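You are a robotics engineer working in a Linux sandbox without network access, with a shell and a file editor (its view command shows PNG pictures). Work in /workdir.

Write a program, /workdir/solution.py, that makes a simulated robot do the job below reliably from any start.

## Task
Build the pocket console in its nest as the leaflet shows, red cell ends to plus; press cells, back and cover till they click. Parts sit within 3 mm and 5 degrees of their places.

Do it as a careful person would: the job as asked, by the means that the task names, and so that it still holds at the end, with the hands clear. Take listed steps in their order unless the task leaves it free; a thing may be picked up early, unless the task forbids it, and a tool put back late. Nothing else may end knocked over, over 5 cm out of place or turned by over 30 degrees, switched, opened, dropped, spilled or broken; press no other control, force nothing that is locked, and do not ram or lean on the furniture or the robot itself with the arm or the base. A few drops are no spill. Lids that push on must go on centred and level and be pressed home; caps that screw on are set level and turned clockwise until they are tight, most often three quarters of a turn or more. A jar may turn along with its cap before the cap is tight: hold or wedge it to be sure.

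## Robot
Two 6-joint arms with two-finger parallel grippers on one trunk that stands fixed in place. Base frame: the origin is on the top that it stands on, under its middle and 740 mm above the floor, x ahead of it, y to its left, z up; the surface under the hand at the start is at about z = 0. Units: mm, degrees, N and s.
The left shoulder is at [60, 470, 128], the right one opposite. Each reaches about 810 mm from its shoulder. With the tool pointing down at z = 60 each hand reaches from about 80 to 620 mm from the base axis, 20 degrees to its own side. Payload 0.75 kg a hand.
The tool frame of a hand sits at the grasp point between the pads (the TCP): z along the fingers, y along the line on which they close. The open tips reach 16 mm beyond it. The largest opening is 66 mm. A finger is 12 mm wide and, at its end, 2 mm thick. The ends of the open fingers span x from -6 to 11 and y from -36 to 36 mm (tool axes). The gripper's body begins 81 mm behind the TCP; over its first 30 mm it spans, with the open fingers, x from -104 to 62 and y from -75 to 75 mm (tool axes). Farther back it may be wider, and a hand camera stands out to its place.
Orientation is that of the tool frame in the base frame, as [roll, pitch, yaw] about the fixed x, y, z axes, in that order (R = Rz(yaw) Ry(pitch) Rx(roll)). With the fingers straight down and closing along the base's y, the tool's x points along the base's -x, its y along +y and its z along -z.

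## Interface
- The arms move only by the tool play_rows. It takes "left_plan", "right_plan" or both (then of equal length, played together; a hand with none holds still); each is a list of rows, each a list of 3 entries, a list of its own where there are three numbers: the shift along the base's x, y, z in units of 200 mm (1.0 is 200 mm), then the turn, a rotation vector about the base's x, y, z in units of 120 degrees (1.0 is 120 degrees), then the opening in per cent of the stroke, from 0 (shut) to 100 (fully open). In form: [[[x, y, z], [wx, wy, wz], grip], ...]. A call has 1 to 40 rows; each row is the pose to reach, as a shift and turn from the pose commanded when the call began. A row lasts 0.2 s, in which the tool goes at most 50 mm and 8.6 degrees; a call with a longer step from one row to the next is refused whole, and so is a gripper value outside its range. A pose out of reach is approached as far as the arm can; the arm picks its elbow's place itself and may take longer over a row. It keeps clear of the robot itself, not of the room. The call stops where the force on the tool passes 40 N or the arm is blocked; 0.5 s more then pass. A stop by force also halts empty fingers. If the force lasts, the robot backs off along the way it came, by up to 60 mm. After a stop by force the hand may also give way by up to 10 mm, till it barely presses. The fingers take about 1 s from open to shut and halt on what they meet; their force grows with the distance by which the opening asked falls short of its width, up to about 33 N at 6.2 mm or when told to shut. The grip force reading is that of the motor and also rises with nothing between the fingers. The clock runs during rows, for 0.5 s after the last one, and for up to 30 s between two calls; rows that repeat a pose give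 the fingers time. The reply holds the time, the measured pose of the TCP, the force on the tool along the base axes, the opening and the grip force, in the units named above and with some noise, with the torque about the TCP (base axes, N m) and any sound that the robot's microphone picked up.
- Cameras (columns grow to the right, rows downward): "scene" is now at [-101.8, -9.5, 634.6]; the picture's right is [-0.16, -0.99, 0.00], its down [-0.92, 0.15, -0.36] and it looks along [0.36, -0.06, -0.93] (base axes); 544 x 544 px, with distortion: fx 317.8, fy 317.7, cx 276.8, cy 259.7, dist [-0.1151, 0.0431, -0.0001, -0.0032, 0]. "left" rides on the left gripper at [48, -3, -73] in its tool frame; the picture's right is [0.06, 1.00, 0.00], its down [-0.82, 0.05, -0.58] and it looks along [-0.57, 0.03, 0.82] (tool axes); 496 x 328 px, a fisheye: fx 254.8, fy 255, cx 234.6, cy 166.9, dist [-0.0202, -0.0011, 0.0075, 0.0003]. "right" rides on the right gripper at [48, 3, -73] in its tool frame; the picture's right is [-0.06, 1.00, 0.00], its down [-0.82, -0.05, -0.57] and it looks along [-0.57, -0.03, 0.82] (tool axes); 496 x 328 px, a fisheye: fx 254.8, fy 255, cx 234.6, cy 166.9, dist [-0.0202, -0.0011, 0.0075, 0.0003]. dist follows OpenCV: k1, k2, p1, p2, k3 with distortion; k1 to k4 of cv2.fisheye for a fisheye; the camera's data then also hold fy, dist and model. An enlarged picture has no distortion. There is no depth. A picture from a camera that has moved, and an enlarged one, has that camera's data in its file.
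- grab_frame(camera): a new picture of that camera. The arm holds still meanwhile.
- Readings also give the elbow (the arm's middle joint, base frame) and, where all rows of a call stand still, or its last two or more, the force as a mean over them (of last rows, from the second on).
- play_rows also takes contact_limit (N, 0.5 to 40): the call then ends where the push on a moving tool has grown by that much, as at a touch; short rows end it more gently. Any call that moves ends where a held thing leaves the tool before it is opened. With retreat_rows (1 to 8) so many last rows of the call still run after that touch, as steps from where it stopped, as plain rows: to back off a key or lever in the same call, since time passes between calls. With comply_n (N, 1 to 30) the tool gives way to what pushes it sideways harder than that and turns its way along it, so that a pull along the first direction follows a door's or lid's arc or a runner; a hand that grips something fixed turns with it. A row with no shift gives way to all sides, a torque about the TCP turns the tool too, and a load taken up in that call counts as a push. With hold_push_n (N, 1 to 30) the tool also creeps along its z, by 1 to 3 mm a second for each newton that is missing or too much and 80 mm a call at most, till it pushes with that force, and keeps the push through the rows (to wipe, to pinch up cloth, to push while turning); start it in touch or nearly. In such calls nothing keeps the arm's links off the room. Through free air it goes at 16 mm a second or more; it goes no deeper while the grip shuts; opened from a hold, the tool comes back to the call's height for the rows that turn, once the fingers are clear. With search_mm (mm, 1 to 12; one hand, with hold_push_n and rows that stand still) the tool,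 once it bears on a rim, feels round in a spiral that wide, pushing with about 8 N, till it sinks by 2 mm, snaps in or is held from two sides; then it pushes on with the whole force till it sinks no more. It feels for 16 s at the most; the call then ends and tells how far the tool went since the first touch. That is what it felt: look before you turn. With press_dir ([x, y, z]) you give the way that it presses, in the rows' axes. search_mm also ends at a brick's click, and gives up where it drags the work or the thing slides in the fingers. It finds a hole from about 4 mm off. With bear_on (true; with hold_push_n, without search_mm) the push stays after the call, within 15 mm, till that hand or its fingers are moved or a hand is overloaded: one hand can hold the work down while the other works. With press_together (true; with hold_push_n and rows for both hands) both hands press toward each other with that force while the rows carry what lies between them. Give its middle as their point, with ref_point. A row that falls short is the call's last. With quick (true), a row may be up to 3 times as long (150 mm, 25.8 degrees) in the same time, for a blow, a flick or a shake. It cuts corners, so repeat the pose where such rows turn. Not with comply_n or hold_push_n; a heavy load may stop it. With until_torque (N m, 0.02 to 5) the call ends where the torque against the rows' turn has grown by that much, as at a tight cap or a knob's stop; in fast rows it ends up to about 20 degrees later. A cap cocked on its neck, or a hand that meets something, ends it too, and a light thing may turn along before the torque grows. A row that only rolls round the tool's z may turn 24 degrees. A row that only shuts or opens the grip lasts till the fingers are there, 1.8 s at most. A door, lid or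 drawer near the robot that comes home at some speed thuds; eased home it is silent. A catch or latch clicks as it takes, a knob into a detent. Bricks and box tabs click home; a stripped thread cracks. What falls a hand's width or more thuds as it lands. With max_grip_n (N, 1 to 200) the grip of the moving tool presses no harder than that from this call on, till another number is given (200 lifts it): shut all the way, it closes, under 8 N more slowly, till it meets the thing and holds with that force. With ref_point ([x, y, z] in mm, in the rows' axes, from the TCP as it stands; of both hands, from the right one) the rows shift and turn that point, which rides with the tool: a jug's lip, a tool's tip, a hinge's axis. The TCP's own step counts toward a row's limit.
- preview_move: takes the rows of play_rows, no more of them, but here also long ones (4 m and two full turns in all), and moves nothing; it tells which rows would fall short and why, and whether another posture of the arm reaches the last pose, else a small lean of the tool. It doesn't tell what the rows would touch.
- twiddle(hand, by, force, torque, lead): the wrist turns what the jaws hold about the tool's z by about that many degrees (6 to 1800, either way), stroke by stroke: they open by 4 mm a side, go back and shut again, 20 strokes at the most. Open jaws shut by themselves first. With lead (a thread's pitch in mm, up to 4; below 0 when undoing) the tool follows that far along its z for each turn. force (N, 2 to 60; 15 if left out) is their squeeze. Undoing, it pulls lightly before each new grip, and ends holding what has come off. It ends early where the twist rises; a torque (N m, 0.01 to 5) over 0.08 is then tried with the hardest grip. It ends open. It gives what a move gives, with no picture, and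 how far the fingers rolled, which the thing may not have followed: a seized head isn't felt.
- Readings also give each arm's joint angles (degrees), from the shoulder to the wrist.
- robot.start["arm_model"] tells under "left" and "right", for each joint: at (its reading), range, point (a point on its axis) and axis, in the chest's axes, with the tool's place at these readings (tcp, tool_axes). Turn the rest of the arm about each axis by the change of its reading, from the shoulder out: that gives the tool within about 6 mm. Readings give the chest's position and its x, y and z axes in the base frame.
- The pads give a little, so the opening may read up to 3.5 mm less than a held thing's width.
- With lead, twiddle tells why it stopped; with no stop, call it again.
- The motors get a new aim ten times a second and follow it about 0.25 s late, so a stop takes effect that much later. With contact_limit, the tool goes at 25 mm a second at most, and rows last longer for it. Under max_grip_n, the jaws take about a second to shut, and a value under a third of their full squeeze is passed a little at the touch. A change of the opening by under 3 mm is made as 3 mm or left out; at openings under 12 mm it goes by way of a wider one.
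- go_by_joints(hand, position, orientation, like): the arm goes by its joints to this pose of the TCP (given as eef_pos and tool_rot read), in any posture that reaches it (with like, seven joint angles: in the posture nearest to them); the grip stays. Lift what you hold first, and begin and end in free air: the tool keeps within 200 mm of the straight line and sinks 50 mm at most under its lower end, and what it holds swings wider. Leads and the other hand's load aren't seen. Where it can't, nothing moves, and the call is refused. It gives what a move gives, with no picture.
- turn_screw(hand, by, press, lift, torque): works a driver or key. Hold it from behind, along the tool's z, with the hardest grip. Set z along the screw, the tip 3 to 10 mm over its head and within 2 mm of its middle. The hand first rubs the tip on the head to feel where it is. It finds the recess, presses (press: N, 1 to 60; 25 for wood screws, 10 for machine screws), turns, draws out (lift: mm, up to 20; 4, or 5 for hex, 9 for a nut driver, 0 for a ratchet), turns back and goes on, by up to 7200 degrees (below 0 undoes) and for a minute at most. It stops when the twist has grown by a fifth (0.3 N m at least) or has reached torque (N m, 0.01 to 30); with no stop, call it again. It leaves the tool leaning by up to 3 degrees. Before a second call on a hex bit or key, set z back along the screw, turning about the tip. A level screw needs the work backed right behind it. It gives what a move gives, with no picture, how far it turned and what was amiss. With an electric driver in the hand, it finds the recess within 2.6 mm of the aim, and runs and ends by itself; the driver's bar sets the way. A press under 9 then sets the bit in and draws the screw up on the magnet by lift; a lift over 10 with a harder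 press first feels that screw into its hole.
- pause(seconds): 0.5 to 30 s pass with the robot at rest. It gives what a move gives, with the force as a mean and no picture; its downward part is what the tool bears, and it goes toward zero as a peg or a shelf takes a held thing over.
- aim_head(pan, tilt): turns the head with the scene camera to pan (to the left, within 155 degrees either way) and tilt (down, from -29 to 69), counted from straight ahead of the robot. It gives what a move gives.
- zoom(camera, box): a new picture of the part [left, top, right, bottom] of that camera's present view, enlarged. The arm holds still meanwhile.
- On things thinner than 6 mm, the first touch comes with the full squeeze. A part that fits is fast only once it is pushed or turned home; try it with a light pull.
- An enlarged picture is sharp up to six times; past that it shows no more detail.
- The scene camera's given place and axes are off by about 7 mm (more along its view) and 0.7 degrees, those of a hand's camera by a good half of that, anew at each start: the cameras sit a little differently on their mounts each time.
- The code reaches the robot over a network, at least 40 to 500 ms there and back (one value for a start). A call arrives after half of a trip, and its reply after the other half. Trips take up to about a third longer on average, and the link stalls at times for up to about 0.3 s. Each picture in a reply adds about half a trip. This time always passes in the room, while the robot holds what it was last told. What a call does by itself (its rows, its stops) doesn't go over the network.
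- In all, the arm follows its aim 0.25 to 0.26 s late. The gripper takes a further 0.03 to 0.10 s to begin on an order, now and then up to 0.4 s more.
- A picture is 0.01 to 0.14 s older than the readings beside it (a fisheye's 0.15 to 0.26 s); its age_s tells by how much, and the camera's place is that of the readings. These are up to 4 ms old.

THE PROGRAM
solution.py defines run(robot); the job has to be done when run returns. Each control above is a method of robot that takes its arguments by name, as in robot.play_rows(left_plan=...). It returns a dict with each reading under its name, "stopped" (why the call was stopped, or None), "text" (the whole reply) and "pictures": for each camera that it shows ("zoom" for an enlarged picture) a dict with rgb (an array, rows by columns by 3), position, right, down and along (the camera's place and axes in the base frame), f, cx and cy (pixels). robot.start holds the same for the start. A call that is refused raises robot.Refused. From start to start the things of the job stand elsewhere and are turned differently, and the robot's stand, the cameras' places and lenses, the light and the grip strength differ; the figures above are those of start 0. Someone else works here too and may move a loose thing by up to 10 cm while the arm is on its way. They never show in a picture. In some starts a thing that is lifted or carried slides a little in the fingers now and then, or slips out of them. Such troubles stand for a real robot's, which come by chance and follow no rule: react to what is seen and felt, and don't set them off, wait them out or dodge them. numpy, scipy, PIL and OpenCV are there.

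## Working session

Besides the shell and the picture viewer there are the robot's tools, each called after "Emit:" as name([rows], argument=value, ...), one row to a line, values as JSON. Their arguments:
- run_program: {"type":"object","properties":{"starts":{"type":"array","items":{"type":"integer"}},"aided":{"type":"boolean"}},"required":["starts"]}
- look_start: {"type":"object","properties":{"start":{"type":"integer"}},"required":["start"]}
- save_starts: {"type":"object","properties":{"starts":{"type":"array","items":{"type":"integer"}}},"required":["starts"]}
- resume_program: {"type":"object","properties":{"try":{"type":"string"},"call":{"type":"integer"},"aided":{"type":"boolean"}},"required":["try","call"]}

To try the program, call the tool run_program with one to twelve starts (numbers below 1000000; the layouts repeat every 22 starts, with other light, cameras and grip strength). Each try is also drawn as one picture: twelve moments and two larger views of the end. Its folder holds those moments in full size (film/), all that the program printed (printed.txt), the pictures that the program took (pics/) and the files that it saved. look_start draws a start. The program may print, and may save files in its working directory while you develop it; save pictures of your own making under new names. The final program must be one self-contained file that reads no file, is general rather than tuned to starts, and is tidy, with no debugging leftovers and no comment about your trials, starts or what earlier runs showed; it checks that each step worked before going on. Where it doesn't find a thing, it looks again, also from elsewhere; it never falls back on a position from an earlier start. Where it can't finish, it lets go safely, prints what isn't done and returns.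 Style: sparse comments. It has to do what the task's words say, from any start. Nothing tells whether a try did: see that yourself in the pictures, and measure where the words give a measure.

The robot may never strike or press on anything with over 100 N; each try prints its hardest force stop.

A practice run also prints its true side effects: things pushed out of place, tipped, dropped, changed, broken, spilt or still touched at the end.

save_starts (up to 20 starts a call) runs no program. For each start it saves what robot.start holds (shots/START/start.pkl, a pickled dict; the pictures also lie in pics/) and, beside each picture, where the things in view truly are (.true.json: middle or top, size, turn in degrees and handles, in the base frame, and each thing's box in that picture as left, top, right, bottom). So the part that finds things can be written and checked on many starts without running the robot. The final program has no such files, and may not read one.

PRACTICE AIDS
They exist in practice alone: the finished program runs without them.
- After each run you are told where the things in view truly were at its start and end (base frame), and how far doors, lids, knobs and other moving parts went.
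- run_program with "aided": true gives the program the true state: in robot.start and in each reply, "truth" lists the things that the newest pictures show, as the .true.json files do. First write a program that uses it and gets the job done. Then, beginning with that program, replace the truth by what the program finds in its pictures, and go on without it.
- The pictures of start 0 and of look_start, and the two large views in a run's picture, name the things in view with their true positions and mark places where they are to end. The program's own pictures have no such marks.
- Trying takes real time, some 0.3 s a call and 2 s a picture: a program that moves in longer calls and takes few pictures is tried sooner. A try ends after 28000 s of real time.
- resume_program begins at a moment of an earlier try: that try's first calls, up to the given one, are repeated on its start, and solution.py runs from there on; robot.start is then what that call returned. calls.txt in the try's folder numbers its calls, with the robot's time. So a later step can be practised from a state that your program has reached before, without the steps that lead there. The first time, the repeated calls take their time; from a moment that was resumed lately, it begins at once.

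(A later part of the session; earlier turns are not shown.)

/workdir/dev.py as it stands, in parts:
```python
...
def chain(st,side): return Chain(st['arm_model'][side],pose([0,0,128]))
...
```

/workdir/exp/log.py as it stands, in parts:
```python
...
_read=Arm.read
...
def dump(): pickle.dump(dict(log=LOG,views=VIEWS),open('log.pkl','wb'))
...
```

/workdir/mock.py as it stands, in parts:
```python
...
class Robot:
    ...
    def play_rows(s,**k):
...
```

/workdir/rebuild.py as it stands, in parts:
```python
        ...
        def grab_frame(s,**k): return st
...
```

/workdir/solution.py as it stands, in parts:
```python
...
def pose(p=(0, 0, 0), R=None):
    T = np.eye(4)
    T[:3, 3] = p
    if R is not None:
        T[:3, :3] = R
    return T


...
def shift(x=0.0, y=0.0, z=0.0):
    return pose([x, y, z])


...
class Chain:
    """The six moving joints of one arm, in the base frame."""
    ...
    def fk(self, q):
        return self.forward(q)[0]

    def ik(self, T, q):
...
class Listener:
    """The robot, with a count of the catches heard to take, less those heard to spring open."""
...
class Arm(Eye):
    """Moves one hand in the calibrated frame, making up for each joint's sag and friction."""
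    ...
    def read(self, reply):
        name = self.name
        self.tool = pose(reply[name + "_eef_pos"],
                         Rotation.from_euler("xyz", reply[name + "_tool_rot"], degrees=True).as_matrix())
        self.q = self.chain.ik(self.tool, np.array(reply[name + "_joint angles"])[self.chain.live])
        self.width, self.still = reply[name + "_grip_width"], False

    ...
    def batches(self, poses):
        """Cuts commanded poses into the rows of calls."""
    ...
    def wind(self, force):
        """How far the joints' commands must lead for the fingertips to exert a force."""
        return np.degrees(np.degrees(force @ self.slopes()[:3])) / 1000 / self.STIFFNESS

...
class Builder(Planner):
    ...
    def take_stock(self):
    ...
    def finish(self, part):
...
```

View /workdir/v/a.png

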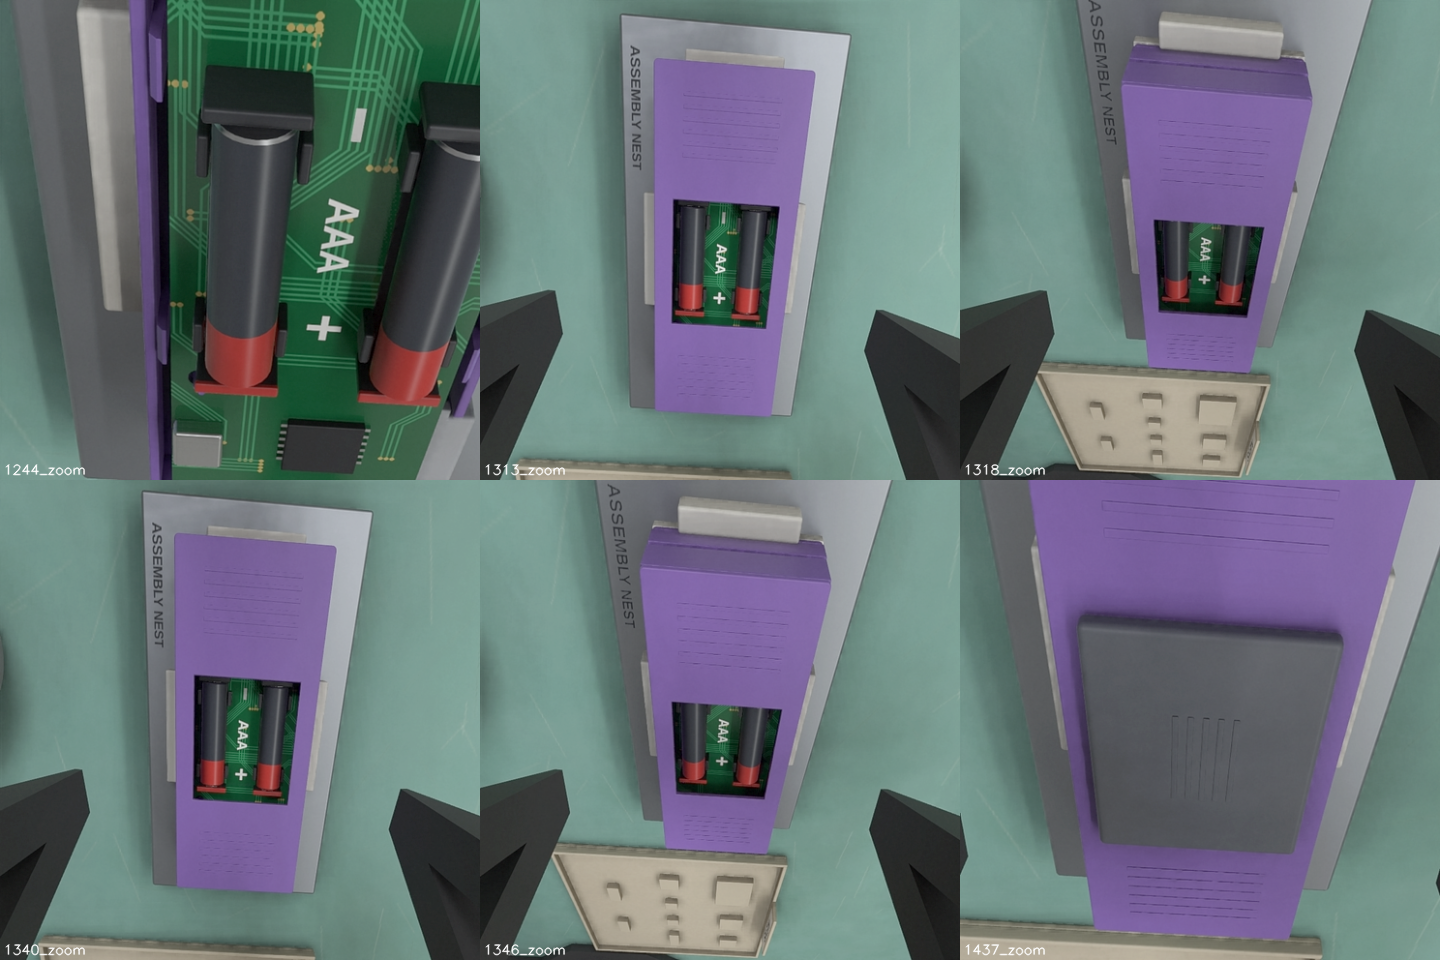

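```bash
cd /workdir && ls -t exp | head -12; for d in runs/03[4-9]_* runs/04[0-2]_* runs/04[4-9]_*; do echo "== $d"; head -c 900 $d/printed.txt; done; tail -n 45 runs/048*/solution.py
```

```text
e22.py
p4.py
p3.py
p2.py
p1.py
e21.py
e1.py
log.py
peek6.py
peek5.py
peek4.py
peek3.py
== runs/034_start187
refused it found no way there; nothing moved
{'name': 'screen module', 'centre': [170.0, 21.0, 26.0], 'size': [50.0, 40.0, 7.0], 'yaw': -90.0, 'tilt': 0, 'foot_top_z': [22.0, 29.0]}
{'name': 'console main board', 'centre': [170.0, 21.0, 38.0], 'size': [134.0, 48.0, 11.0], 'yaw': -89.0, 'tilt': 0, 'foot_top_z': [33.0, 44.0]}
{'name': 'console back', 'centre': [170.0, 21.0, 42.0], 'size': [144.0, 58.0, 17.0], 'yaw': -91.0, 'tilt': 0, 'foot_top_z': [33.0, 50.0]}
{'name': 'battery cover', 'centre': [170.0, 21.0, 51.0], 'size': [57.0, 47.0, 7.0], 'yaw': -90.0, 'tilt': 0, 'foot_top_z': [48.0, 55.0]}
{'name': 'console face', 'centre': [170.0, 20.0, 29.0], 'size': [144.0, 58.0, 17.0], 'yaw': -90.0, 'tilt': 0, 'foot_top_z': [20.0, 37.0]}
{'name': 'assembly nest', 'centre': [170.0, 20.0, 13.0], 'size': [184.0, 96.0, 25.0], 'yaw': -90.0, 'tilt': 0, 'foot_top_z': [0.0, 25.0]}
{'name': 'cross keycap'== runs/035_start187
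4 [169.5, 67.8, 73.2] [1.0, -1.8, 9.0] None None
8 [169.6, 67.4, 73.0] [-0.3, -0.8, 14.1] None None
12 [169.7, 67.0, 73.1] [0.4, -2.8, 15.7] None None
16 [169.7, 66.4, 72.1] [0.4, 1.7, 20.7] snap None
20 [169.8, 66.2, 72.0] [-1.0, -1.0, 25.6] None None
25 [169.9, 65.9, 71.9] [-0.6, 3.9, 31.0] None None
30 [169.9, 65.6, 71.8] [-1.8, 6.9, 36.4] None None
end [(' back', [170.0, 20.0, 42.0], 0, [33.0, 51.0]), ('cover', [170.0, 20.0, 52.0], 0, [48.0, 55.0])]
== runs/036_start187
over 78.9 4.5 None [([170.0, 21.0, 42.0], 0, [33.0, 50.0])]
4 73.4 10.8 None [([170.0, 20.0, 41.0], 0, [33.0, 50.0])]
12 73.0 15.8 None [([170.0, 20.0, 41.0], 0, [33.0, 50.0])]
18 72.2 23.1 snap [([170.0, 19.0, 40.0], 1, [31.0, 49.0])]
25 72.0 29.2 None [([170.0, 19.0, 40.0], 1, [31.0, 49.0])]
up 72.1 25.1 None [([170.0, 19.0, 40.0], 1, [31.0, 49.0])]
up 72.1 22.1 None [([170.0, 19.0, 40.0], 1, [31.0, 49.0])]
up 72.1 18.2 None [([170.0, 19.0, 40.0], 0, [32.0, 49.0])]
up 72.1 11.3 None [([170.0, 19.0, 40.0], 0, [32.0, 49.0])]
up 72.2 6.8 None [([170.0, 19.0, 40.0], 0, [32.0, 49.0])]
up 72.3 4.4 None [([170.0, 19.0, 40.0], 0, [32.0, 49.0])]
up 72.7 6.1 pop [([170.0, 20.0, 41.0], 0, [33.0, 50.0])]
up 73.5 4.5 None [([170.0, 21.0, 42.0], 0, [33.0, 50.0])]
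up 73.9 0.1 None [([170.0, 21.0, 42.0], 0, [33.0, 50.0])]
up 74.2 -1.1 None [([170.0, 21.0, 42.0], 0, [33.0, 50.0])]
up 74.1 -2.9 None [([== runs/037_start176
screen module [170.0, -29.0, 26.0] -90.0 0 [22.0, 29.0]
small speaker [154.0, 18.0, 26.0] 74.0 0 [22.0, 30.0]
cross keycap [167.0, -79.0, 23.0] 0.0 0 [17.0, 28.0]
round orange keycap [171.0, 28.0, 23.0] 107.0 0 [17.0, 28.0]
round teal keycap [179.0, 13.0, 23.0] -37.0 0 [17.0, 28.0]
shoulder keycap [198.0, 23.0, 27.0] -90.0 0 [22.0, 32.0]
shoulder keycap [197.0, -81.0, 27.0] -90.0 0 [22.0, 32.0]
round contact pad [167.0, -79.0, 29.0] -91.0 0 [26.0, 32.0]
oval contact pad [175.0, 20.0, 29.0] -61.0 0 [26.0, 32.0]
console main board [170.0, -30.0, 38.0] -90.0 0 [33.0, 44.0]
small cell [183.0, -30.0, 40.0] -90.0 0 [35.0, 46.0]
small cell [157.0, -30.0, 40.0] -90.0 0 [35.0, 46.0]
console back [170.0, -30.0, 42.0] -90.0 0 [33.0, 50.0]
battery cover [170.0, -30.0, 51.0] -90.0 0 [48.0, 55.0]
console face [170.0, -29.0, 29.0] -90.0 0 [20.0, 37.0]
assembly nest [170.0, -30.0, 13.0] -90.0 0 [0.0, 25== runs/038_start176
4 [170.4, -72.1, 65.6] [0.9, -0.8, 8.7] None None [([170.0, -30.0, 42.0], -90.0, 0, [33.0, 50.0])] [[170.0, -30.0, 29.0]]
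12 [170.4, -72.2, 65.6] [2.2, -11.6, 17.2] None None [([170.0, -30.0, 42.0], -90.0, 0, [33.0, 50.0])] [[170.0, -30.0, 29.0]]
20 [170.7, -73.0, 66.2] [2.0, -8.6, 26.3] None None [([170.0, -31.0, 42.0], -90.0, 0, [33.0, 50.0])] [[170.0, -30.0, 29.0]]
30 [170.7, -73.2, 66.4] [0.6, -3.8, 36.2] None None [([170.0, -31.0, 42.0], -90.0, 0, [33.0, 50.0])] [[170.0, -30.0, 29.0]]
up [170.7, -73.0, 66.4] [-4.3, 21.9, 20.6] None None [([170.0, -31.0, 42.0], -90.0, 0, [33.0, 50.0])] [[170.0, -30.0, 29.0]]
up [170.8, -72.6, 66.3] [-4.5, 22.7, 13.3] None None [([170.0, -31.0, 42.0], -90.0, 0, [33.0, 50.0])] [[170.0, -30.0, 29.0]]
up [170.9, -72.6, 66.2] [-3.5, 21.9, 5.6] None None [([170.0, -31.0, 42.0], -90.0, 0, [33.0, 50.0])] [[170.0, -30.0, 29.0]]
off [170.0, -69.3, 86.9] [-5.9,== runs/039_start176
== runs/040_start176
start [173.8, -30.8, 65.7] [-2.9, 11.0, 2.1] None None [('back', [170.0, -31.0, 42.0], -90.0, 0), ('face', [170.0, -30.0, 29.0], -90.0, 0)]
push [173.8, -30.8, 65.7] [-2.3, 6.0, 9.9] None None [('back', [170.0, -31.0, 42.0], -90.0, 0), ('face', [170.0, -30.0, 29.0], -90.0, 0)]
push [173.8, -30.7, 65.7] [-0.9, -0.2, 15.8] None None [('back', [170.0, -31.0, 42.0], -90.0, 0), ('face', [170.0, -30.0, 29.0], -90.0, 0)]
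push [173.8, -30.7, 65.7] [2.7, -16.5, 27.3] None None [('back', [170.0, -31.0, 42.0], -90.0, 0), ('face', [170.0, -30.0, 29.0], -90.0, 0)]
ease [173.8, -30.7, 65.7] [0.9, -4.1, 19.9] None None [('back', [170.0, -31.0, 42.0], -90.0, 0), ('face', [170.0, -30.0, 29.0], -90.0, 0)]
ease [173.7, -30.4, 65.7] [-2.4, 11.1, 7.3] None None [('back', [170.0, -30.0, 42.0], -90.0, 0), ('face', [170.0, -30.0, 29.0], -90.0, 0)]
ease [173.7, -30.4, 65.7] [2.6, -14.2, 13.1] None None [('back',== runs/041_start184
CRASH
== runs/042_start184
== runs/044_start11
open [167.3, 22.8, 59.9] [2.0, -4.0, 3.7] 65.9 snap None [('back', [170.0, 20.0, 42.0], [33.0, 50.0], 0), ('face', [170.0, 20.0, 29.0], [20.0, 37.0], 0)]
shut [167.6, 23.1, 59.5] [-1.2, 5.6, 1.3] 57.3 None None [('back', [170.0, 20.0, 42.0], [33.0, 50.0], 0), ('face', [170.0, 20.0, 29.0], [20.0, 37.0], 0)]
pull [167.7, 23.5, 59.5] [-1.7, 5.0, -0.9] 57.3 None None [('back', [169.0, 20.0, 42.0], [33.0, 50.0], 0), ('face', [170.0, 20.0, 29.0], [20.0, 38.0], 0)]
pull [167.7, 22.9, 59.8] [-0.5, 3.8, -4.4] 57.3 None None [('back', [169.0, 19.0, 42.0], [34.0, 51.0], 0), ('face', [170.0, 20.0, 29.0], [21.0, 38.0], 0)]
pull [167.5, 22.5, 61.2] [0.1, 4.4, -6.8] 57.3 None None [('back', [169.0, 19.0, 43.0], [35.0, 52.0], 0), ('face', [170.0, 20.0, 30.0], [22.0, 39.0], 0)]
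pull [167.7, 22.5, 62.1] [2.5, -3.7, -7.7] 57.3 None None [('back', [170.0, 19.0, 44.0], [35.0, 53.0], 0), ('face', [170.0, 20.0== runs/045_start11
ease [167.4, 21.7, 61.2] [0.8, 3.2, 0.2] None
ease [167.3, 21.6, 61.4] [0.7, -0.9, -1.9] None
open [167.5, 21.5, 61.7] [1.3, -1.7, -1.7] 65.9 None None [('back', [169.0, 20.0, 42.0], [33.0, 50.0], 0), ('face', [170.0, 20.0, 29.0], [20.0, 37.0], 0)]
shut [167.5, 21.1, 61.8] [3.6, -7.2, 0.0] 57.3 None None [('back', [169.0, 20.0, 42.0], [33.0, 50.0], 0), ('face', [170.0, 20.0, 29.0], [20.0, 37.0], 0)]
push [167.4, 21.2, 61.8] [-0.3, -0.7, 0.4] 57.3 None None [('back', [169.0, 20.0, 42.0], [33.0, 50.0], 0), ('face', [170.0, 20.0, 29.0], [20.0, 37.0], 0)]
push [167.4, 21.5, 61.6] [1.1, -2.3, 6.4] 57.3 None None [('back', [169.0, 20.0, 42.0], [33.0, 50.0], 0), ('face', [170.0, 20.0, 29.0], [20.0, 37.0], 0)]
push [167.5, 21.6, 61.5] [-0.3, 2.2, 9.9] 57.3 None None [('back', [169.0, 20.0, 41.0], [33.0, 50.0], 0), ('face', [170.0, 20.0, 29.0], [20.0, 37.0], 0)]
push [167.5, 21.6, 61.3] [-2.2, 5.== runs/046_start11
now [167.6, 21.5, 61.1] 7.7 57.3 None None [('e main', 38.0, [33.0, 44.0]), ('cell', 40.0, [35.0, 46.0]), ('cell', 42.0, [36.0, 47.0]), ('e back', 41.0, [33.0, 50.0])]
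push [167.5, 21.6, 61.0] 9.4 57.3 None None [('e main', 38.0, [33.0, 44.0]), ('cell', 40.0, [35.0, 46.0]), ('cell', 42.0, [36.0, 47.0]), ('e back', 41.0, [33.0, 50.0])]
push [167.4, 21.7, 61.0] 6.5 57.3 None None [('e main', 38.0, [33.0, 44.0]), ('cell', 40.0, [35.0, 46.0]), ('cell', 42.0, [36.0, 47.0]), ('e back', 41.0, [33.0, 50.0])]
push [167.3, 21.7, 61.0] 8.5 57.3 None None [('e main', 38.0, [33.0, 44.0]), ('cell', 40.0, [35.0, 46.0]), ('cell', 42.0, [36.0, 47.0]), ('e back', 41.0, [33.0, 50.0])]
push [167.3, 21.8, 61.0] 6.9 57.3 None None [('e main', 38.0, [33.0, 44.0]), ('cell', 40.0, [35.0, 46.0]), ('cell', 42.0, [36.0, 47.0]), ('e back', 41.0, [33.0, 50.0])]
push [167.3, 21.9, 60.9] 10.8 57.3 None None [('e main',== runs/047_start11
r4 64.8 4.9 9.2   [(38.0, 33.0, 44.0), (48.0, 42.0, 53.0)]
r5 63.3 5.0 9.2   [(38.0, 32.0, 43.0), (46.0, 41.0, 51.0)]
r6 62.5 5.6 9.2   [(38.0, 33.0, 44.0), (45.0, 40.0, 51.0)]
r7 62.1 7.6 9.2   [(38.0, 33.0, 44.0), (45.0, 40.0, 50.0)]
r8 61.9 3.4 9.2   [(38.0, 33.0, 44.0), (45.0, 40.0, 50.0)]
r9 61.6 6.7 9.2   [(38.0, 33.0, 44.0), (44.0, 39.0, 50.0)]
r10 61.0 8.9 9.2   [(38.0, 33.0, 44.0), (44.0, 39.0, 49.0)]
r11 60.0 8.7 9.2   [(38.0, 33.0, 44.0), (43.0, 38.0, 48.0)]
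r12 58.5 8.9 9.2 snap  [(38.0, 33.0, 44.0), (42.0, 36.0, 47.0)]
r13 58.4 2.7 9.2   [(38.0, 33.0, 44.0), (41.0, 36.0, 47.0)]
PUSH 57.6 8.6 9.2   [(38.0, 32.0, 43.0), (40.0, 35.0, 45.0)]
PUSH 57.1 10.3 9.2   [(38.0, 32.0, 43.0), (40.0, 35.0, 45.0)]
PUSH 55.7 18.9 9.4   [(38.0, 33.0, 44.0), (40.0, 35.0, 46.0)]
PUSH 55.6 25.0 9.4   [(38.0, 33.0, 44.0), (40.0, 35.0, 46.0)]
PUSH 55.5 25.7 9.4   [(38.0, 33.0, 44.0), (40.0, 35.0, == runs/048_start208
every row is in reach
right hand would fall short: row 1 (row 1: the arm would meet the robot's body; short by 12.0 mm and 0.0 degrees; no clear posture reaches the last pose from here; it does with the tool turned by [-7.0, -11.0, -8.0] degrees about the base axes)
0 every row is in reach
5 every row is in reach
10 every row is in reach
20 every row is in reach
40 every row is in reach
q3,q5 -42 66
25  . . . . . x
45  . . . . . x
65  . . . . x x
90  . . . x x x
q3,q5 0 0
25  . . . . . x
45  . . . . x x
65  . . x x x x
90  x x x x x x
q3,q5 0 90
25  . . . . x x
45  . . . x x x
65  . x x x x x
90  x x x x x x
q3,q5 0 170
25  . . . x x x
45  . . . x x x
65  . . x x x x
90  x x x x x x
== runs/049_start208
risen [ 134.85 -283.1    46.8 ]
                if arm.load or arm.T[2, 3] < 90:
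                    self.recover()
                self.park(self.left)
                return self.park(self.right)
        with suppress(Trouble, self.robot.Refused):
            if arm.load:
                arm.guide(shift(z=-arm.T[2, 3]) @ arm.T, pace=3.0)
                self.let_go(arm, self.nearest(arm.load.middle))


def run(robot):
    builder = Builder(Listener(robot))
    todo = list(builder.parts)
    try:
        builder.take_stock()
        while todo:
            builder.finish(todo[0])
            todo.pop(0)
    except (Trouble, robot.Refused) as trouble:
        print(f"Stopped because {trouble}. Not fitted: {', '.join(part.name for part in todo)}.")
    builder.withdraw()


def run(robot):
    start = dict(robot.start)
    chest = pose(start["chest position"], Rotation.from_matrix(np.array(start["chest axes"]).T).as_matrix())
    arm = Arm.__new__(Arm); arm.robot, arm.name, arm.chain = robot, 'right', Chain(start['arm_model']['right'], chest)
    arm.read(start); arm.command = arm.at_rest(arm.q) if hasattr(arm, 'base') else arm.tool; arm.opening = 37
    def ask(*poses):
        rows = []
        for T in poses:
            d = gap(arm.command, T); rows.append([(d[:3] / 200).tolist(), (d[3:] / 120).tolist(), 56])
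        return robot.preview_move(right_plan=rows)['text']
    T = arm.command; out = unit([62, 202, 0])
    print(ask(shift(z=25) @ T)); print(ask(T @ shift(z=-12)))
    for d in (0, 5, 10, 20, 40): print(d, ask(shift(*d * out + [0, 0, 25]) @ T)[:200])
    safe = arm.chain.fk(np.array([86, -20, 140, -30, 50, 60.]))
    for q3, q5 in ((-42, 66), (0, 0), (0, 90), (0, 170)):
        print('q3,q5', q3, q5)
        for q4 in (25, 45, 65, 90):
            line = ''
            for q2 in (150, 155, 160, 163, 166, 169):
                t = ask(safe, arm.chain.fk(np.array([86, -40, q2, q3, q4, q5], float)))
                line += ' x' if 'fall short' in t else ' .'
            print(q4, line)
```

```bash
cd /workdir && cat exp/p1.py; echo ----; cat exp/p2.py; echo ----; cat runs/044_start11/printed.txt | cut -c1-220; echo; cat runs/045_start11/printed.txt | cut -c1-170; echo; cat runs/040_start176/printed.txt | cut -c1-170; grep -n "PUSH\|push\|HEARD\|SITS back" runs/050_start218/say.txt | tail -n 30
```

```text
def run(robot):
    def show(tag, r):
        t = robot.grab_frame(camera='left').get('truth') or []
        print(tag, r['left_eef_pos'], r['left_ft_force'], r['left_grip_width'], r.get('heard'), r.get('stopped') and r['stopped'][:60], [(e['name'][8:12], e['centre'], e['foot_top_z'], e['tilt']) for e in t if e['name'] in ('console back', 'console face')])
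    start = dict(robot.start)
    chest = pose(start["chest position"], Rotation.from_matrix(np.array(start["chest axes"]).T).as_matrix())
    arm = Arm.__new__(Arm); arm.robot, arm.name, arm.chain = robot, 'left', Chain(start['arm_model']['left'], chest)
    arm.read(start); arm.command = arm.tool; arm.opening = 0
    def push(sign):
        aim = arm.chain.ik(arm.command, arm.q)
        for plan, arm.command in arm.batches([arm.chain.fk(aim + arm.wind(f * np.array([0, 0, -sign]))) for f in (1., 2., 3.)]):
            r = robot.play_rows(max_grip_n=24, **plan); arm.read(r)
        return r
    def grip(w):
        arm.opening = w
        r = robot.play_rows(max_grip_n=24, left_plan=[[[0, 0, 0], [0, 0, 0], w / .66]] * 3); arm.read(r); return r
    if MODE == 1:
        show('open', grip(66))
        show('shut', grip(0))
        for k in range(14): show('pull', push(-1))
        for k in range(22):
            r = push(1); show('push', r)
            if r['stopped']: break
    if MODE == 2:
        for k in range(N): r = push(-1); print('ease', r['left_eef_pos'], r['left_ft_force'], r.get('heard'))
        show('open', grip(66))
        show('shut', grip(0))
        for k in range(12):
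            r = push(1); show('push', r)
            if r['stopped'] or r.get('heard'): break
    if MODE == 3:
        for k in range(12):
            r = push(1); show('push', r)
            if r['stopped'] or r.get('heard'): break
        show('open', grip(66))
----


def run(robot):
    def show(tag, r):
        t = robot.grab_frame(camera='left').get('truth') or []
        print(tag, r['left_eef_pos'], r['left_ft_force'][2], r['left_grip_width'], r.get('heard'), r.get('stopped') and r['stopped'][:60], [(e['name'][6:12], e['centre'][2], e['foot_top_z']) for e in t if e['name'] in ('console back', 'small cell','console main board')])
    start = dict(robot.start)
    chest = pose(start["chest position"], Rotation.from_matrix(np.array(start["chest axes"]).T).as_matrix())
    arm = Arm.__new__(Arm); arm.robot, arm.name, arm.chain = robot, 'left', Chain(start['arm_model']['left'], chest)
    arm.read(start); arm.command = arm.tool; arm.opening = 0
    def push(sign):
        aim = arm.chain.ik(arm.command, arm.q)
        for plan, arm.command in arm.batches([arm.chain.fk(aim + arm.wind(f * np.array([0, 0, -sign]))) for f in (1., 2., 3.)]):
            r = robot.play_rows(max_grip_n=24, **plan); arm.read(r)
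        return r
    def grip(w):
        arm.opening = w
        r = robot.play_rows(max_grip_n=24, left_plan=[[[0, 0, 0], [0, 0, 0], w / .66]] * 3); arm.read(r); return r
    show('now', robot.pause(seconds=0.5))
    for k in range(25):
        r = push(0.2); show('push', r)
        if r['stopped'] or r.get('heard'): break
    show('wait', robot.pause(seconds=3))
    for k in range(3):
        r = push(1); show('PUSH', r)
----
open [167.3, 22.8, 59.9] [2.0, -4.0, 3.7] 65.9 snap None [('back', [170.0, 20.0, 42.0], [33.0, 50.0], 0), ('face', [170.0, 20.0, 29.0], [20.0, 37.0], 0)]
shut [167.6, 23.1, 59.5] [-1.2, 5.6, 1.3] 57.3 None None [('back', [170.0, 20.0, 42.0], [33.0, 50.0], 0), ('face', [170.0, 20.0, 29.0], [20.0, 37.0], 0)]
pull [167.7, 23.5, 59.5] [-1.7, 5.0, -0.9] 57.3 None None [('back', [169.0, 20.0, 42.0], [33.0, 50.0], 0), ('face', [170.0, 20.0, 29.0], [20.0, 38.0], 0)]
pull [167.7, 22.9, 59.8] [-0.5, 3.8, -4.4] 57.3 None None [('back', [169.0, 19.0, 42.0], [34.0, 51.0], 0), ('face', [170.0, 20.0, 29.0], [21.0, 38.0], 0)]
pull [167.5, 22.5, 61.2] [0.1, 4.4, -6.8] 57.3 None None [('back', [169.0, 19.0, 43.0], [35.0, 52.0], 0), ('face', [170.0, 20.0, 30.0], [22.0, 39.0], 0)]
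pull [167.7, 22.5, 62.1] [2.5, -3.7, -7.7] 57.3 None None [('back', [170.0, 19.0, 44.0], [35.0, 53.0], 0), ('face', [170.0, 20.0, 31.0], [22.0, 40.0], 0)]
pull [167.5, 22.3, 62.8] [1.7, 1.9, -8.9] 57.3 None None [('back', [170.0, 19.0, 45.0], [35.0, 54.0], 1), ('face', [170.0, 19.0, 32.0], [22.0, 42.0], 1)]
pull [167.9, 21.2, 67.9] [-1.2, 5.6, -11.2] 57.4 None None [('back', [170.0, 18.0, 50.0], [37.0, 63.0], 4), ('face', [170.0, 19.0, 37.0], [24.0, 51.0], 4)]
pull [168.0, 16.6, 78.6] [1.2, -0.6, -8.3] 57.3 None None [('back', [170.0, 13.0, 62.0], [48.0, 76.0], 5), ('face', [170.0, 14.0, 49.0], [34.0, 63.0], 5)]
pull [168.4, 14.8, 85.9] [1.5, -3.4, -6.8] 57.3 None None [('back', [170.0, 11.0, 68.0], [55.0, 81.0], 4), ('face', [170.0, 12.0, 55.0], [42.0, 68.0], 4)]
pull [169.0, 12.5, 91.1] [-0.2, 1.1, -9.0] 57.3 None None [('back', [170.0, 9.0, 73.0], [61.0, 85.0], 3), ('face', [171.0, 10.0, 60.0], [48.0, 72.0], 3)]
pull [169.2, 11.3, 98.3] [1.1, -4.2, -7.3] 57.3 None None [('back', [171.0, 7.0, 80.0], [69.0, 91.0], 2), ('face', [171.0, 8.0, 67.0], [56.0, 78.0], 2)]
pull [169.7, 9.5, 104.0] [0.0, -0.2, -9.4] 57.3 None None [('back', [171.0, 5.0, 86.0], [76.0, 96.0], 1), ('face', [172.0, 5.0, 73.0], [63.0, 83.0], 1)]
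pull [170.0, 8.7, 110.6] [2.6, -4.4, -6.8] 57.3 None None [('back', [171.0, 4.0, 93.0], [84.0, 102.0], 1), ('face', [172.0, 4.0, 80.0], [70.0, 89.0], 1)]
pull [170.2, 7.3, 116.6] [0.8, -1.9, -7.0] 57.3 None None [('back', [172.0, 2.0, 99.0], [89.0, 109.0], 2), ('face', [172.0, 2.0, 86.0], [76.0, 96.0], 2)]
pull [170.4, 5.3, 124.9] [2.3, -6.7, -5.7] 57.3 None None [('back', [172.0, 0.0, 107.0], [96.0, 118.0], 2), ('face', [172.0, 0.0, 94.0], [82.0, 105.0], 2)]
push [169.9, 4.5, 125.6] [1.5, -5.9, -1.9] 57.3 None None [('back', [171.0, -1.0, 107.0], [96.0, 119.0], 2), ('face', [172.0, -1.0, 94.0], [83.0, 106.0], 2)]
push [169.9, 4.5, 125.7] [2.4, -7.4, 0.5] 57.3 None None [('back', [171.0, -1.0, 107.0], [96.0, 119.0], 2), ('face', [172.0, -1.0, 94.0], [83.0, 106.0], 2)]
push [169.4, 6.5, 122.8] [0.2, -3.4, 0.2] 57.3 None None [('back', [171.0, 1.0, 105.0], [94.0, 116.0], 2), ('face', [171.0, 1.0, 92.0], [80.0, 103.0], 2)]
push [169.6, 8.5, 120.3] [0.7, -2.8, 3.2] 57.3 None None [('back', [171.0, 3.0, 102.0], [92.0, 112.0], 2), ('face', [172.0, 3.0, 89.0], [78.0, 100.0], 2)]
push [169.1, 9.7, 114.7] [1.3, -2.8, 4.3] 57.3 None None [('back', [171.0, 5.0, 96.0], [87.0, 106.0], 1), ('face', [171.0, 5.0, 83.0], [74.0, 93.0], 1)]
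push [168.9, 10.8, 106.7] [-1.5, 6.7, -1.6] 57.3 None None [('back', [170.0, 6.0, 88.0], [79.0, 98.0], 1), ('face', [171.0, 7.0, 75.0], [65.0, 86.0], 1)]
push [168.5, 11.7, 102.7] [-0.1, -1.3, 3.9] 57.3 None None [('back', [170.0, 7.0, 85.0], [74.0, 95.0], 2), ('face', [170.0, 8.0, 71.0], [61.0, 82.0], 2)]
push [168.0, 13.2, 96.0] [0.4, -2.2, 4.4] 57.3 None None [('back', [170.0, 9.0, 77.0], [65.0, 89.0], 3), ('face', [170.0, 10.0, 64.0], [52.0, 76.0], 3)]
push [167.9, 14.1, 89.9] [0.4, -0.3, 1.6] 57.3 None None [('back', [169.0, 10.0, 72.0], [59.0, 84.0], 3), ('face', [170.0, 11.0, 59.0], [46.0, 71.0], 3)]
push [167.3, 15.7, 83.3] [-0.4, 0.4, 2.0] 57.3 None None [('back', [169.0, 12.0, 65.0], [52.0, 79.0], 4), ('face', [169.0, 13.0, 52.0], [39.0, 66.0], 4)]
push [167.0, 17.8, 77.8] [0.5, -1.0, 3.5] 57.3 None None [('back', [169.0, 15.0, 59.0], [45.0, 74.0], 5), ('face', [169.0, 16.0, 46.0], [32.0, 61.0], 5)]
push [166.8, 19.0, 71.6] [-0.6, -2.3, 3.5] 57.3 None None [('back', [168.0, 16.0, 53.0], [38.0, 69.0], 6), ('face', [168.0, 18.0, 40.0], [25.0, 56.0], 6)]
push [166.7, 20.2, 69.4] [0.2, -1.7, 5.6] 57.4 None None [('back', [168.0, 17.0, 51.0], [38.0, 63.0], 3), ('face', [168.0, 18.0, 38.0], [25.0, 50.0], 3)]
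push [166.3, 21.8, 64.2] [0.5, -0.8, 7.4] 57.3 None None [('back', [168.0, 19.0, 47.0], [38.0, 55.0], 0), ('face', [168.0, 19.0, 33.0], [25.0, 42.0], 0)]
push [166.3, 21.8, 64.0] [2.7, -4.9, 16.3] 57.3 None None [('back', [168.0, 19.0, 46.0], [38.0, 55.0], 0), ('face', [168.0, 19.0, 33.0], [25.0, 42.0], 0)]
push [166.3, 21.9, 63.9] [-0.6, 4.9, 15.7] 57.3 None None [('back', [168.0, 19.0, 46.0], [38.0, 55.0], 0), ('face', [168.0, 19.0, 33.0], [25.0, 42.0], 0)]
push [166.3, 22.0, 63.8] [0.7, -2.2, 22.3] 57.4 None None [('back', [168.0, 19.0, 46.0], [37.0, 55.0], 0), ('face', [168.0, 19.0, 33.0], [24.0, 42.0], 1)]
push [166.9, 22.8, 62.6] [-1.6, 5.3, 23.5] 57.4 None None [('back', [169.0, 19.0, 46.0], [35.0, 56.0], 2), ('face', [168.0, 19.0, 33.0], [22.0, 44.0], 2)]
push [166.8, 24.5, 54.2] [1.0, -4.2, 22.7] 58.0 None None [('back', [169.0, 20.0, 44.0], [33.0, 55.0], 5), ('face', [168.0, 20.0, 31.0], [20.0, 42.0], 5)]
push [167.2, 24.8, 53.0] [3.5, -7.4, 26.4] 57.8 None None [('back', [169.0, 20.0, 44.0], [33.0, 55.0], 5), ('face', [168.0, 21.0, 31.0], [20.0, 42.0], 5)]
push [166.6, 25.8, 47.1] [2.0, -6.9, 25.2] 58.0 None None [('back', [169.0, 20.0, 44.0], [33.0, 55.0], 5), ('face', [168.0, 21.0, 31.0], [20.0, 42.0], 5)]
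push [166.6, 25.9, 46.6] [2.9, -10.4, 33.3] 57.7 None None [('back', [169.0, 20.0, 44.0], [33.0, 55.0], 5), ('face', [168.0, 21.0, 31.0], [20.0, 42.0], 5)]

ease [167.4, 21.7, 61.2] [0.8, 3.2, 0.2] None
ease [167.3, 21.6, 61.4] [0.7, -0.9, -1.9] None
open [167.5, 21.5, 61.7] [1.3, -1.7, -1.7] 65.9 None None [('back', [169.0, 20.0, 42.0], [33.0, 50.0], 0), ('face', [170.0, 20.0, 29.0], [20.0, 37.0], 0)]
shut [167.5, 21.1, 61.8] [3.6, -7.2, 0.0] 57.3 None None [('back', [169.0, 20.0, 42.0], [33.0, 50.0], 0), ('face', [170.0, 20.0, 29.0], [20.0, 37.0], 0)]
push [167.4, 21.2, 61.8] [-0.3, -0.7, 0.4] 57.3 None None [('back', [169.0, 20.0, 42.0], [33.0, 50.0], 0), ('face', [170.0, 20.0, 29.0], [20.0, 37.0], 0)]
push [167.4, 21.5, 61.6] [1.1, -2.3, 6.4] 57.3 None None [('back', [169.0, 20.0, 42.0], [33.0, 50.0], 0), ('face', [170.0, 20.0, 29.0], [20.0, 37.0], 0)]
push [167.5, 21.6, 61.5] [-0.3, 2.2, 9.9] 57.3 None None [('back', [169.0, 20.0, 41.0], [33.0, 50.0], 0), ('face', [170.0, 20.0, 29.0], [20.0, 37.0], 0)]
push [167.5, 21.6, 61.3] [-2.2, 5.5, 12.3] 57.3 None None [('back', [169.0, 20.0, 41.0], [33.0, 50.0], 0), ('face', [170.0, 20.0, 29.0], [20.0, 37.0], 0)]
push [167.9, 21.3, 60.4] [-0.1, 3.1, 15.7] 57.3 snap None [('back', [170.0, 20.0, 40.0], [32.0, 49.0], 0), ('face', [170.0, 20.0, 29.0], [20.0, 37.0], 0)]

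start [173.8, -30.8, 65.7] [-2.9, 11.0, 2.1] None None [('back', [170.0, -31.0, 42.0], -90.0, 0), ('face', [170.0, -30.0, 29.0], -90.0, 0)]
push [173.8, -30.8, 65.7] [-2.3, 6.0, 9.9] None None [('back', [170.0, -31.0, 42.0], -90.0, 0), ('face', [170.0, -30.0, 29.0], -90.0, 0)]
push [173.8, -30.7, 65.7] [-0.9, -0.2, 15.8] None None [('back', [170.0, -31.0, 42.0], -90.0, 0), ('face', [170.0, -30.0, 29.0], -90.0, 0)]
push [173.8, -30.7, 65.7] [2.7, -16.5, 27.3] None None [('back', [170.0, -31.0, 42.0], -90.0, 0), ('face', [170.0, -30.0, 29.0], -90.0, 0)]
ease [173.8, -30.7, 65.7] [0.9, -4.1, 19.9] None None [('back', [170.0, -31.0, 42.0], -90.0, 0), ('face', [170.0, -30.0, 29.0], -90.0, 0)]
ease [173.7, -30.4, 65.7] [-2.4, 11.1, 7.3] None None [('back', [170.0, -30.0, 42.0], -90.0, 0), ('face', [170.0, -30.0, 29.0], -90.0, 0)]
ease [173.7, -30.4, 65.7] [2.6, -14.2, 13.1] None None [('back', [170.0, -30.0, 42.0], -90.0, 0), ('face', [170.0, -30.0, 29.0], -90.0, 0)]
ease [173.7, -30.5, 65.8] [0.2, 2.0, 1.2] None None [('back', [170.0, -30.0, 42.0], -90.0, 0), ('face', [170.0, -30.0, 29.0], -90.0, 0)]
ease [173.8, -30.4, 65.8] [1.5, -8.2, -0.2] None None [('back', [170.0, -30.0, 42.0], -90.0, 0), ('face', [170.0, -30.0, 29.0], -90.0, 0)]
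push [173.9, -30.5, 65.8] [3.9, -19.1, 8.6] None None [('back', [170.0, -30.0, 42.0], -90.0, 0), ('face', [170.0, -30.0, 29.0], -90.0, 0)]
push [173.8, -30.4, 65.8] [1.6, -9.7, 9.2] None None [('back', [170.0, -30.0, 42.0], -90.0, 0), ('face', [170.0, -30.0, 29.0], -90.0, 0)]
push [173.8, -30.3, 65.7] [0.6, -3.1, 9.6] None None [('back', [170.0, -30.0, 42.0], -90.0, 0), ('face', [170.0, -30.0, 29.0], -90.0, 0)]
push [173.9, -30.3, 65.8] [0.9, -3.3, 16.7] None None [('back', [170.0, -30.0, 42.0], -90.0, 0), ('face', [170.0, -30.0, 29.0], -90.0, 0)]
push [173.9, -30.3, 65.8] [2.3, -5.2, 21.6] None None [('back', [170.0, -30.0, 42.0], -90.0, 0), ('face', [170.0, -30.0, 29.0], -90.0, 0)]
push [173.9, -30.2, 65.8] [0.5, -4.9, 27.7] None None [('back', [170.0, -30.0, 42.0], -90.0, 0), ('face', [170.0, -30.0, 29.0], -90.0, 0)]
push [174.0, -30.2, 65.8] [0.6, -6.2, 33.9] None None [('back', [170.0, -30.0, 42.0], -90.0, 0), ('face', [170.0, -30.0, 29.0], -90.0, 0)]
push [174.0, -30.1, 65.8] [0.1, 0.1, 34.4] None None [('back', [170.0, -30.0, 42.0], -90.0, 0), ('face', [170.0, -30.0, 29.0], -90.0, 0)]
push [174.0, -30.3, 65.7] [1.2, -5.9, 1.2] None stopped in row 3 (left hand):  [('back', [170.0, -30.0, 42.0], -90.0, 0), ('face', [170.0, -30.0, 29.0], -90.0, 0)]
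up [173.7, -28.2, 70.1] [-1.7, 10.3, -6.2] None None [('back', [170.0, -30.0, 42.0], -90.0, 0), ('face', [170.0, -30.0, 29.0], -90.0, 0)]
up [173.8, -27.9, 77.0] [0.3, 6.7, -7.3] None None [('back', [170.0, -30.0, 42.0], -90.0, 0), ('face', [170.0, -30.0, 29.0], -90.0, 0)]
up [173.4, -28.1, 87.1] [-0.5, 4.1, -8.7] None None [('back', [170.0, -30.0, 42.0], -90.0, 0), ('face', [170.0, -30.0, 29.0], -90.0, 0)]
653:     HEARD play_rows snap 1
657:     push [ 0.09  0.53 -0.89  0.1   0.01 -0.  ] z 40.65 f [ 1.5 -3.6 18.8] 1
658:     push [ 0.13  0.2   0.    0.01 -0.1   0.02] z 40.65 f [ 0.5  0.2 -1.3] 1
687:     push [-0.24 -0.01 -0.   -0.01  0.1  -0.12] z 40.94 f [ 0.6 -5.3  1.7] 0
696:     push [-0.13 -0.01  0.   -0.01  0.1   0.1 ] z 48.89 f [-0.7  0.4  9.1] 0
697:     push [ 0.  -0.  -0.1  0.  -0.   0.1] z 48.79 f [ 0.8  1.3 15.2] 0
698:     push [-0.07  0.   -0.2   0.01 -0.1  -0.  ] z 48.58 f [ 0.4 -3.  18.5] 0
699:     HEARD play_rows snap 1
702:     push [-0.24  0.28 -2.56  0.29  0.13  0.01] z 46.02 f [ 1.5 -1.5 21.3] 1
703:     push [ 0.04 -0.12 -0.01 -0.09 -0.11 -0.  ] z 46.01 f [  4.3 -19.4  33.4] 1
731:     push [ 0.03  0.1   0.2   0.01 -0.1   0.  ] z 42.5 f [-0.9  9.5 -3.5] 0
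737:2228    #339   SITS back [0.7 2.5] [ 0.7 -0.1  2.5  0.1 -0.4  0. ] 0.97 
740:     push [-0.1 -0.  -0.1  0.  -0.  -0. ] z 50.71 f [-1.8 10.2  5.4] 0
741:     push [-0.1 -0.1 -0.1  0.  -0.  -0. ] z 50.61 f [-0.5  6.2 10.5] 0
742:     push [-0.07  0.   -0.2   0.01 -0.1   0.  ] z 50.41 f [  4.  -10.3  21.9] 0
743:     push [-0.13 -0.   -0.1  -0.01  0.1  -0.  ] z 50.31 f [ 1.1 -2.4 24.8] 0
744:     HEARD play_rows snap 1
747:     push [ 0.39  0.13 -0.78  0.1   0.01  0.  ] z 49.52 f [-0.1  9.4 24.2] 1
748:     push [0. 0. 0. 0. 0. 0.] z 49.52 f [ 0.7  5.5 30.5] 1
753:2264    #343   SITS back [0.9 1.5] [ 0.9 -0.1  1.5  0.3 -0.2  0.1] 0.95 C
777:     push [-0.47  0.12  0.21  0.08  0.21  0.09] z 51.37 f [-0.4  0.5 -2.2] 0
786:     push [-0.   0.  -0.1 -0.   0.  -0. ] z 54.52 f [-0.4 -1.2  9.5] 0
787:     push [-0.    0.03 -0.08  0.1   0.01  0.  ] z 54.43 f [-0.4  3.5 11.2] 0
788:     push [-0.1  0.2 -0.1  0.  -0.  -0. ] z 54.33 f [-2.4 11.1 13.8] 0
789:     HEARD play_rows snap 1
792:     push [-0.    0.03 -0.88  0.1   0.01  0.  ] z 53.45 f [ 0.9 -4.2 23. ] 1
793:     push [-0.   0.  -0.1 -0.   0.  -0. ] z 53.35 f [ 0.2 -0.6 26.6] 1
```

```bash
cd /workdir && cat > exp/p5.py <<'E'


def run(robot):
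    def show(tag, r):
        t = robot.grab_frame(camera='left').get('truth') or []
        print(tag, r['left_eef_pos'], r['left_ft_force'], r['left_grip_width'], r.get('heard'), r.get('stopped') and r['stopped'][:60], [(e['name'][8:12], e['centre'], e['foot_top_z'], e['tilt']) for e in t if e['name'] in ('console back', 'console face')])
    start = dict(robot.start)
    chest = pose(start["chest position"], Rotation.from_matrix(np.array(start["chest axes"]).T).as_matrix())
    arm = Arm.__new__(Arm); arm.robot, arm.name, arm.chain = robot, 'left', Chain(start['arm_model']['left'], chest)
    arm.read(start); arm.command = arm.tool; arm.opening = 0
    def push(sign):
        aim = arm.chain.ik(arm.command, arm.q)
        for plan, arm.command in arm.batches([arm.chain.fk(aim + arm.wind(f * np.array([0, 0, -sign]))) for f in (1., 2., 3.)]):
            r = robot.play_rows(max_grip_n=24, **plan); arm.read(r)
        return r
    def grip(w):
        arm.opening = w
        r = robot.play_rows(max_grip_n=24, left_plan=[[[0, 0, 0], [0, 0, 0], w / .66]] * 3); arm.read(r); return r
    show('start', start)
    for k in range(N): show('ease', push(-1.5))
    show('open', grip(66))
    show('shut', grip(0))
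    for k in range(PULL): show('pull', push(-1))
    for k in range(PUSH):
        r = push(1); show('push', r)
        if r['stopped'] or r.get('heard'): break
E
(cat src/*.py exp/p5.py; echo "N,PULL,PUSH=1,7,0") > solution.py
```

```text
(no output)
```

Emit:
resume_program(try="051_start225", call=1240, aided=true)

```text
start 225: the program ran to its end; ended at 1517 s after 21 calls; force stops 0; side effects: console back is still touched; picture: runs/052_start225/film.png
truly, at the start (base frame, mm): screen module middle [189.0, -221.0, 14.0], turned -90.0 degrees; small speaker middle [170.0, -167.0, 9.0], turned -175.0 degrees; cross keycap middle [191.0, -281.0, 16.0], turned -90.0 degrees; round orange keycap middle [224.0, -163.0, 6.0], turned 91.0 degrees; round teal keycap middle [70.0, -345.0, 10.0], turned -14.0 degrees; shoulder keycap middle [86.0, -233.0, 15.0], turned -90.0 degrees; shoulder keycap middle [86.0, -297.0, 15.0], turned -90.0 degrees; round contact pad middle [191.0, -327.0, 13.0], turned -90.0 degrees; oval contact pad middle [135.0, -325.0, 13.0], turned -90.0 degrees; console main board middle [157.0, 199.0, 20.0], turned -90.0 degrees; small cell middle [99.0, 152.0, 14.0], turned -90.0 degrees; small cell middle [67.0, 152.0, 14.0], turned -90.0 degrees; console back middle [231.0, 199.0, 12.0], turned -90.0 degrees; battery cover middle [82.0, 244.0, 15.0], turned -90.0 degrees; pocket console leaflet middle [430.0, -27.0, 133.0], turned -87.0 degrees; console face middle [170.0, -30.0, 29.0], turned -90.0 degrees
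truly, at the end (base frame, mm): cross keycap middle [167.0, -80.0, 23.0], turned -90.0 degrees; shoulder keycap middle [197.0, 22.0, 27.0], turned -90.0 degrees; shoulder keycap middle [198.0, -82.0, 27.0], turned -90.0 degrees; console main board middle [170.0, -30.0, 38.0], turned -90.0 degrees; small cell middle [183.0, -30.0, 41.0], turned -90.0 degrees; small cell middle [157.0, -30.0, 40.0], turned -90.0 degrees; console back middle [173.0, -40.0, 82.0], turned -90.0 degrees; battery cover middle [82.0, 244.0, 15.0], turned -90.0 degrees; console face middle [170.0, -30.0, 29.0], turned -90.0 degrees; assembly nest middle [170.0, -30.0, 13.0], turned -90.0 degrees; key tray middle [137.0, -267.0, 15.0], turned -90.0 degrees; pocket console leaflet middle [430.0, -27.0, 133.0], turned -87.0 degrees; board tray middle [155.0, 199.0, 15.0], turned -90.0 degrees; orange t-shirt middle [299.0, -530.0, 30.0], its own corners (two of the hem, then the upper outer ends) [[221.0, -509.0, 2.0], [288.0, -559.0, 5.0], [286.0, -615.0, 1.0], [243.0, -441.0, 1.0]], the middle of its top edge [396.0, -555.0, 9.0], 18% lying open
start [178.5, -25.4, 55.6] [-2.0, 10.4, 2.0] 57.4 None None [('back', [170.0, -30.0, 42.0], [33.0, 50.0], 0), ('face', [170.0, -30.0, 29.0], [20.0, 37.0], 0)]
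ease [178.4, -25.5, 55.6] [2.9, -9.5, 1.4] 57.4 None None [('back', [170.0, -30.0, 42.0], [33.0, 50.0], 0), ('face', [170.0, -30.0, 29.0], [20.0, 37.0], 0)]
open [178.6, -25.4, 55.5] [1.2, -5.6, 1.4] 66.1 None None [('back', [170.0, -30.0, 42.0], [33.0, 50.0], 0), ('face', [170.0, -30.0, 29.0], [20.0, 37.0], 0)]
shut [178.2, -25.4, 55.4] [1.2, -5.7, 2.5] 57.4 None None [('back', [170.0, -30.0, 42.0], [33.0, 50.0], 0), ('face', [170.0, -30.0, 29.0], [20.0, 37.0], 0)]
pull [178.2, -26.1, 56.7] [-1.0, 5.5, -4.7] 57.4 None None [('back', [170.0, -31.0, 43.0], [35.0, 52.0], 0), ('face', [170.0, -30.0, 29.0], [20.0, 37.0], 0)]
pull [179.2, -26.2, 58.5] [1.2, -6.5, -4.2] 57.4 None None [('back', [171.0, -31.0, 45.0], [36.0, 53.0], 0), ('face', [170.0, -30.0, 29.0], [20.0, 37.0], 0)]
pull [179.7, -28.5, 63.9] [0.7, -0.1, -7.2] 57.4 None None [('back', [172.0, -34.0, 51.0], [41.0, 61.0], 1), ('face', [170.0, -30.0, 29.0], [20.0, 37.0], 0)]
pull [180.3, -30.1, 73.1] [3.2, -11.3, -3.2] 57.4 None None [('back', [172.0, -35.0, 60.0], [48.0, 71.0], 2), ('face', [170.0, -30.0, 29.0], [20.0, 37.0], 0)]
pull [180.4, -32.1, 79.6] [1.7, -8.8, -3.7] 57.4 None None [('back', [172.0, -38.0, 66.0], [54.0, 79.0], 3), ('face', [170.0, -30.0, 29.0], [20.0, 37.0], 0)]
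pull [181.0, -33.7, 88.8] [2.9, -15.1, -2.4] 57.4 None None [('back', [173.0, -39.0, 75.0], [61.0, 89.0], 4), ('face', [170.0, -30.0, 29.0], [20.0, 37.0], 0)]
pull [181.0, -34.5, 94.6] [2.8, -10.3, -3.9] 57.4 None None [('back', [173.0, -40.0, 82.0], [67.0, 96.0], 5), ('face', [170.0, -30.0, 29.0], [20.0, 37.0], 0)]
```

```bash
cd /workdir && cat > exp/p6.py <<'E'


def probe(robot):
    def show(tag, r):
        t = robot.grab_frame(camera='left').get('truth') or []
        print(tag, r['left_eef_pos'], r['left_ft_force'], r['left_grip_width'], r.get('heard'), r.get('stopped') and r['stopped'][:60], [(e['name'][8:12], e['centre'], e['foot_top_z'], e['tilt']) for e in t if e['name'] in ('console back', 'console face')])
    start = dict(robot.start)
    chest = pose(start["chest position"], Rotation.from_matrix(np.array(start["chest axes"]).T).as_matrix())
    arm = Arm.__new__(Arm); arm.robot, arm.name, arm.chain = robot, 'left', Chain(start['arm_model']['left'], chest)
    _read(arm, start); arm.command = arm.tool; arm.opening = 49
    def go(poses):
        for plan, arm.command in arm.batches(poses):
            r = robot.play_rows(max_grip_n=24, **plan); _read(arm, r)
        return r
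    def push(sign, steps=(1., 2., 3.)):
        aim = arm.chain.ik(arm.command, arm.q)
        return go([arm.chain.fk(aim + arm.wind(f * np.array([0, 0, -sign]))) for f in steps])
    def grip(w):
        arm.opening = w
        return go([arm.command] * 3)
    print('start', start['left_eef_pos'], start['left_ft_force'], start.get('heard'))
    rs = [push(SIZE) for k in range(N)]
    for r in rs: print('push', r['left_eef_pos'], r['left_ft_force'], r.get('heard'))
    show('pushed', rs[-1])
    if PULL:
        for k in range(N + 1): r = push(-SIZE)
        z = arm.tool[2, 3]
        show('up', go([shift(z=8) @ arm.command] * 2))
        grip(66)
        for k in range(12):
            if arm.tool[2, 3] < z - 6: break
            r = go([shift(z=-3) @ arm.command] * 2)
        show('shut', grip(0))
        for k in range(PULL): show('pull', push(-1.5))


def run(robot):
    if robot.start['time'] > 1000:
        return probe(robot)
    class R:
        def __getattr__(s, k): return getattr(robot, k)
    r = R(); r.start = dict(robot.start); r.start['pictures'] = {c: robot.grab_frame(camera=c)['pictures'][c] for c in ('scene', 'left', 'right')}
    try:
        b = Builder(Listener(r)); b.take_stock()
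        b.finish(b.parts[0])
    except Trouble as t: print('trouble', t)
    finally: dump()
E
(cat src/*.py exp/log.py exp/p6.py; echo "N,SIZE,PULL,TRIES=3,1,5,5") > solution.py
```

```text
(no output)
```

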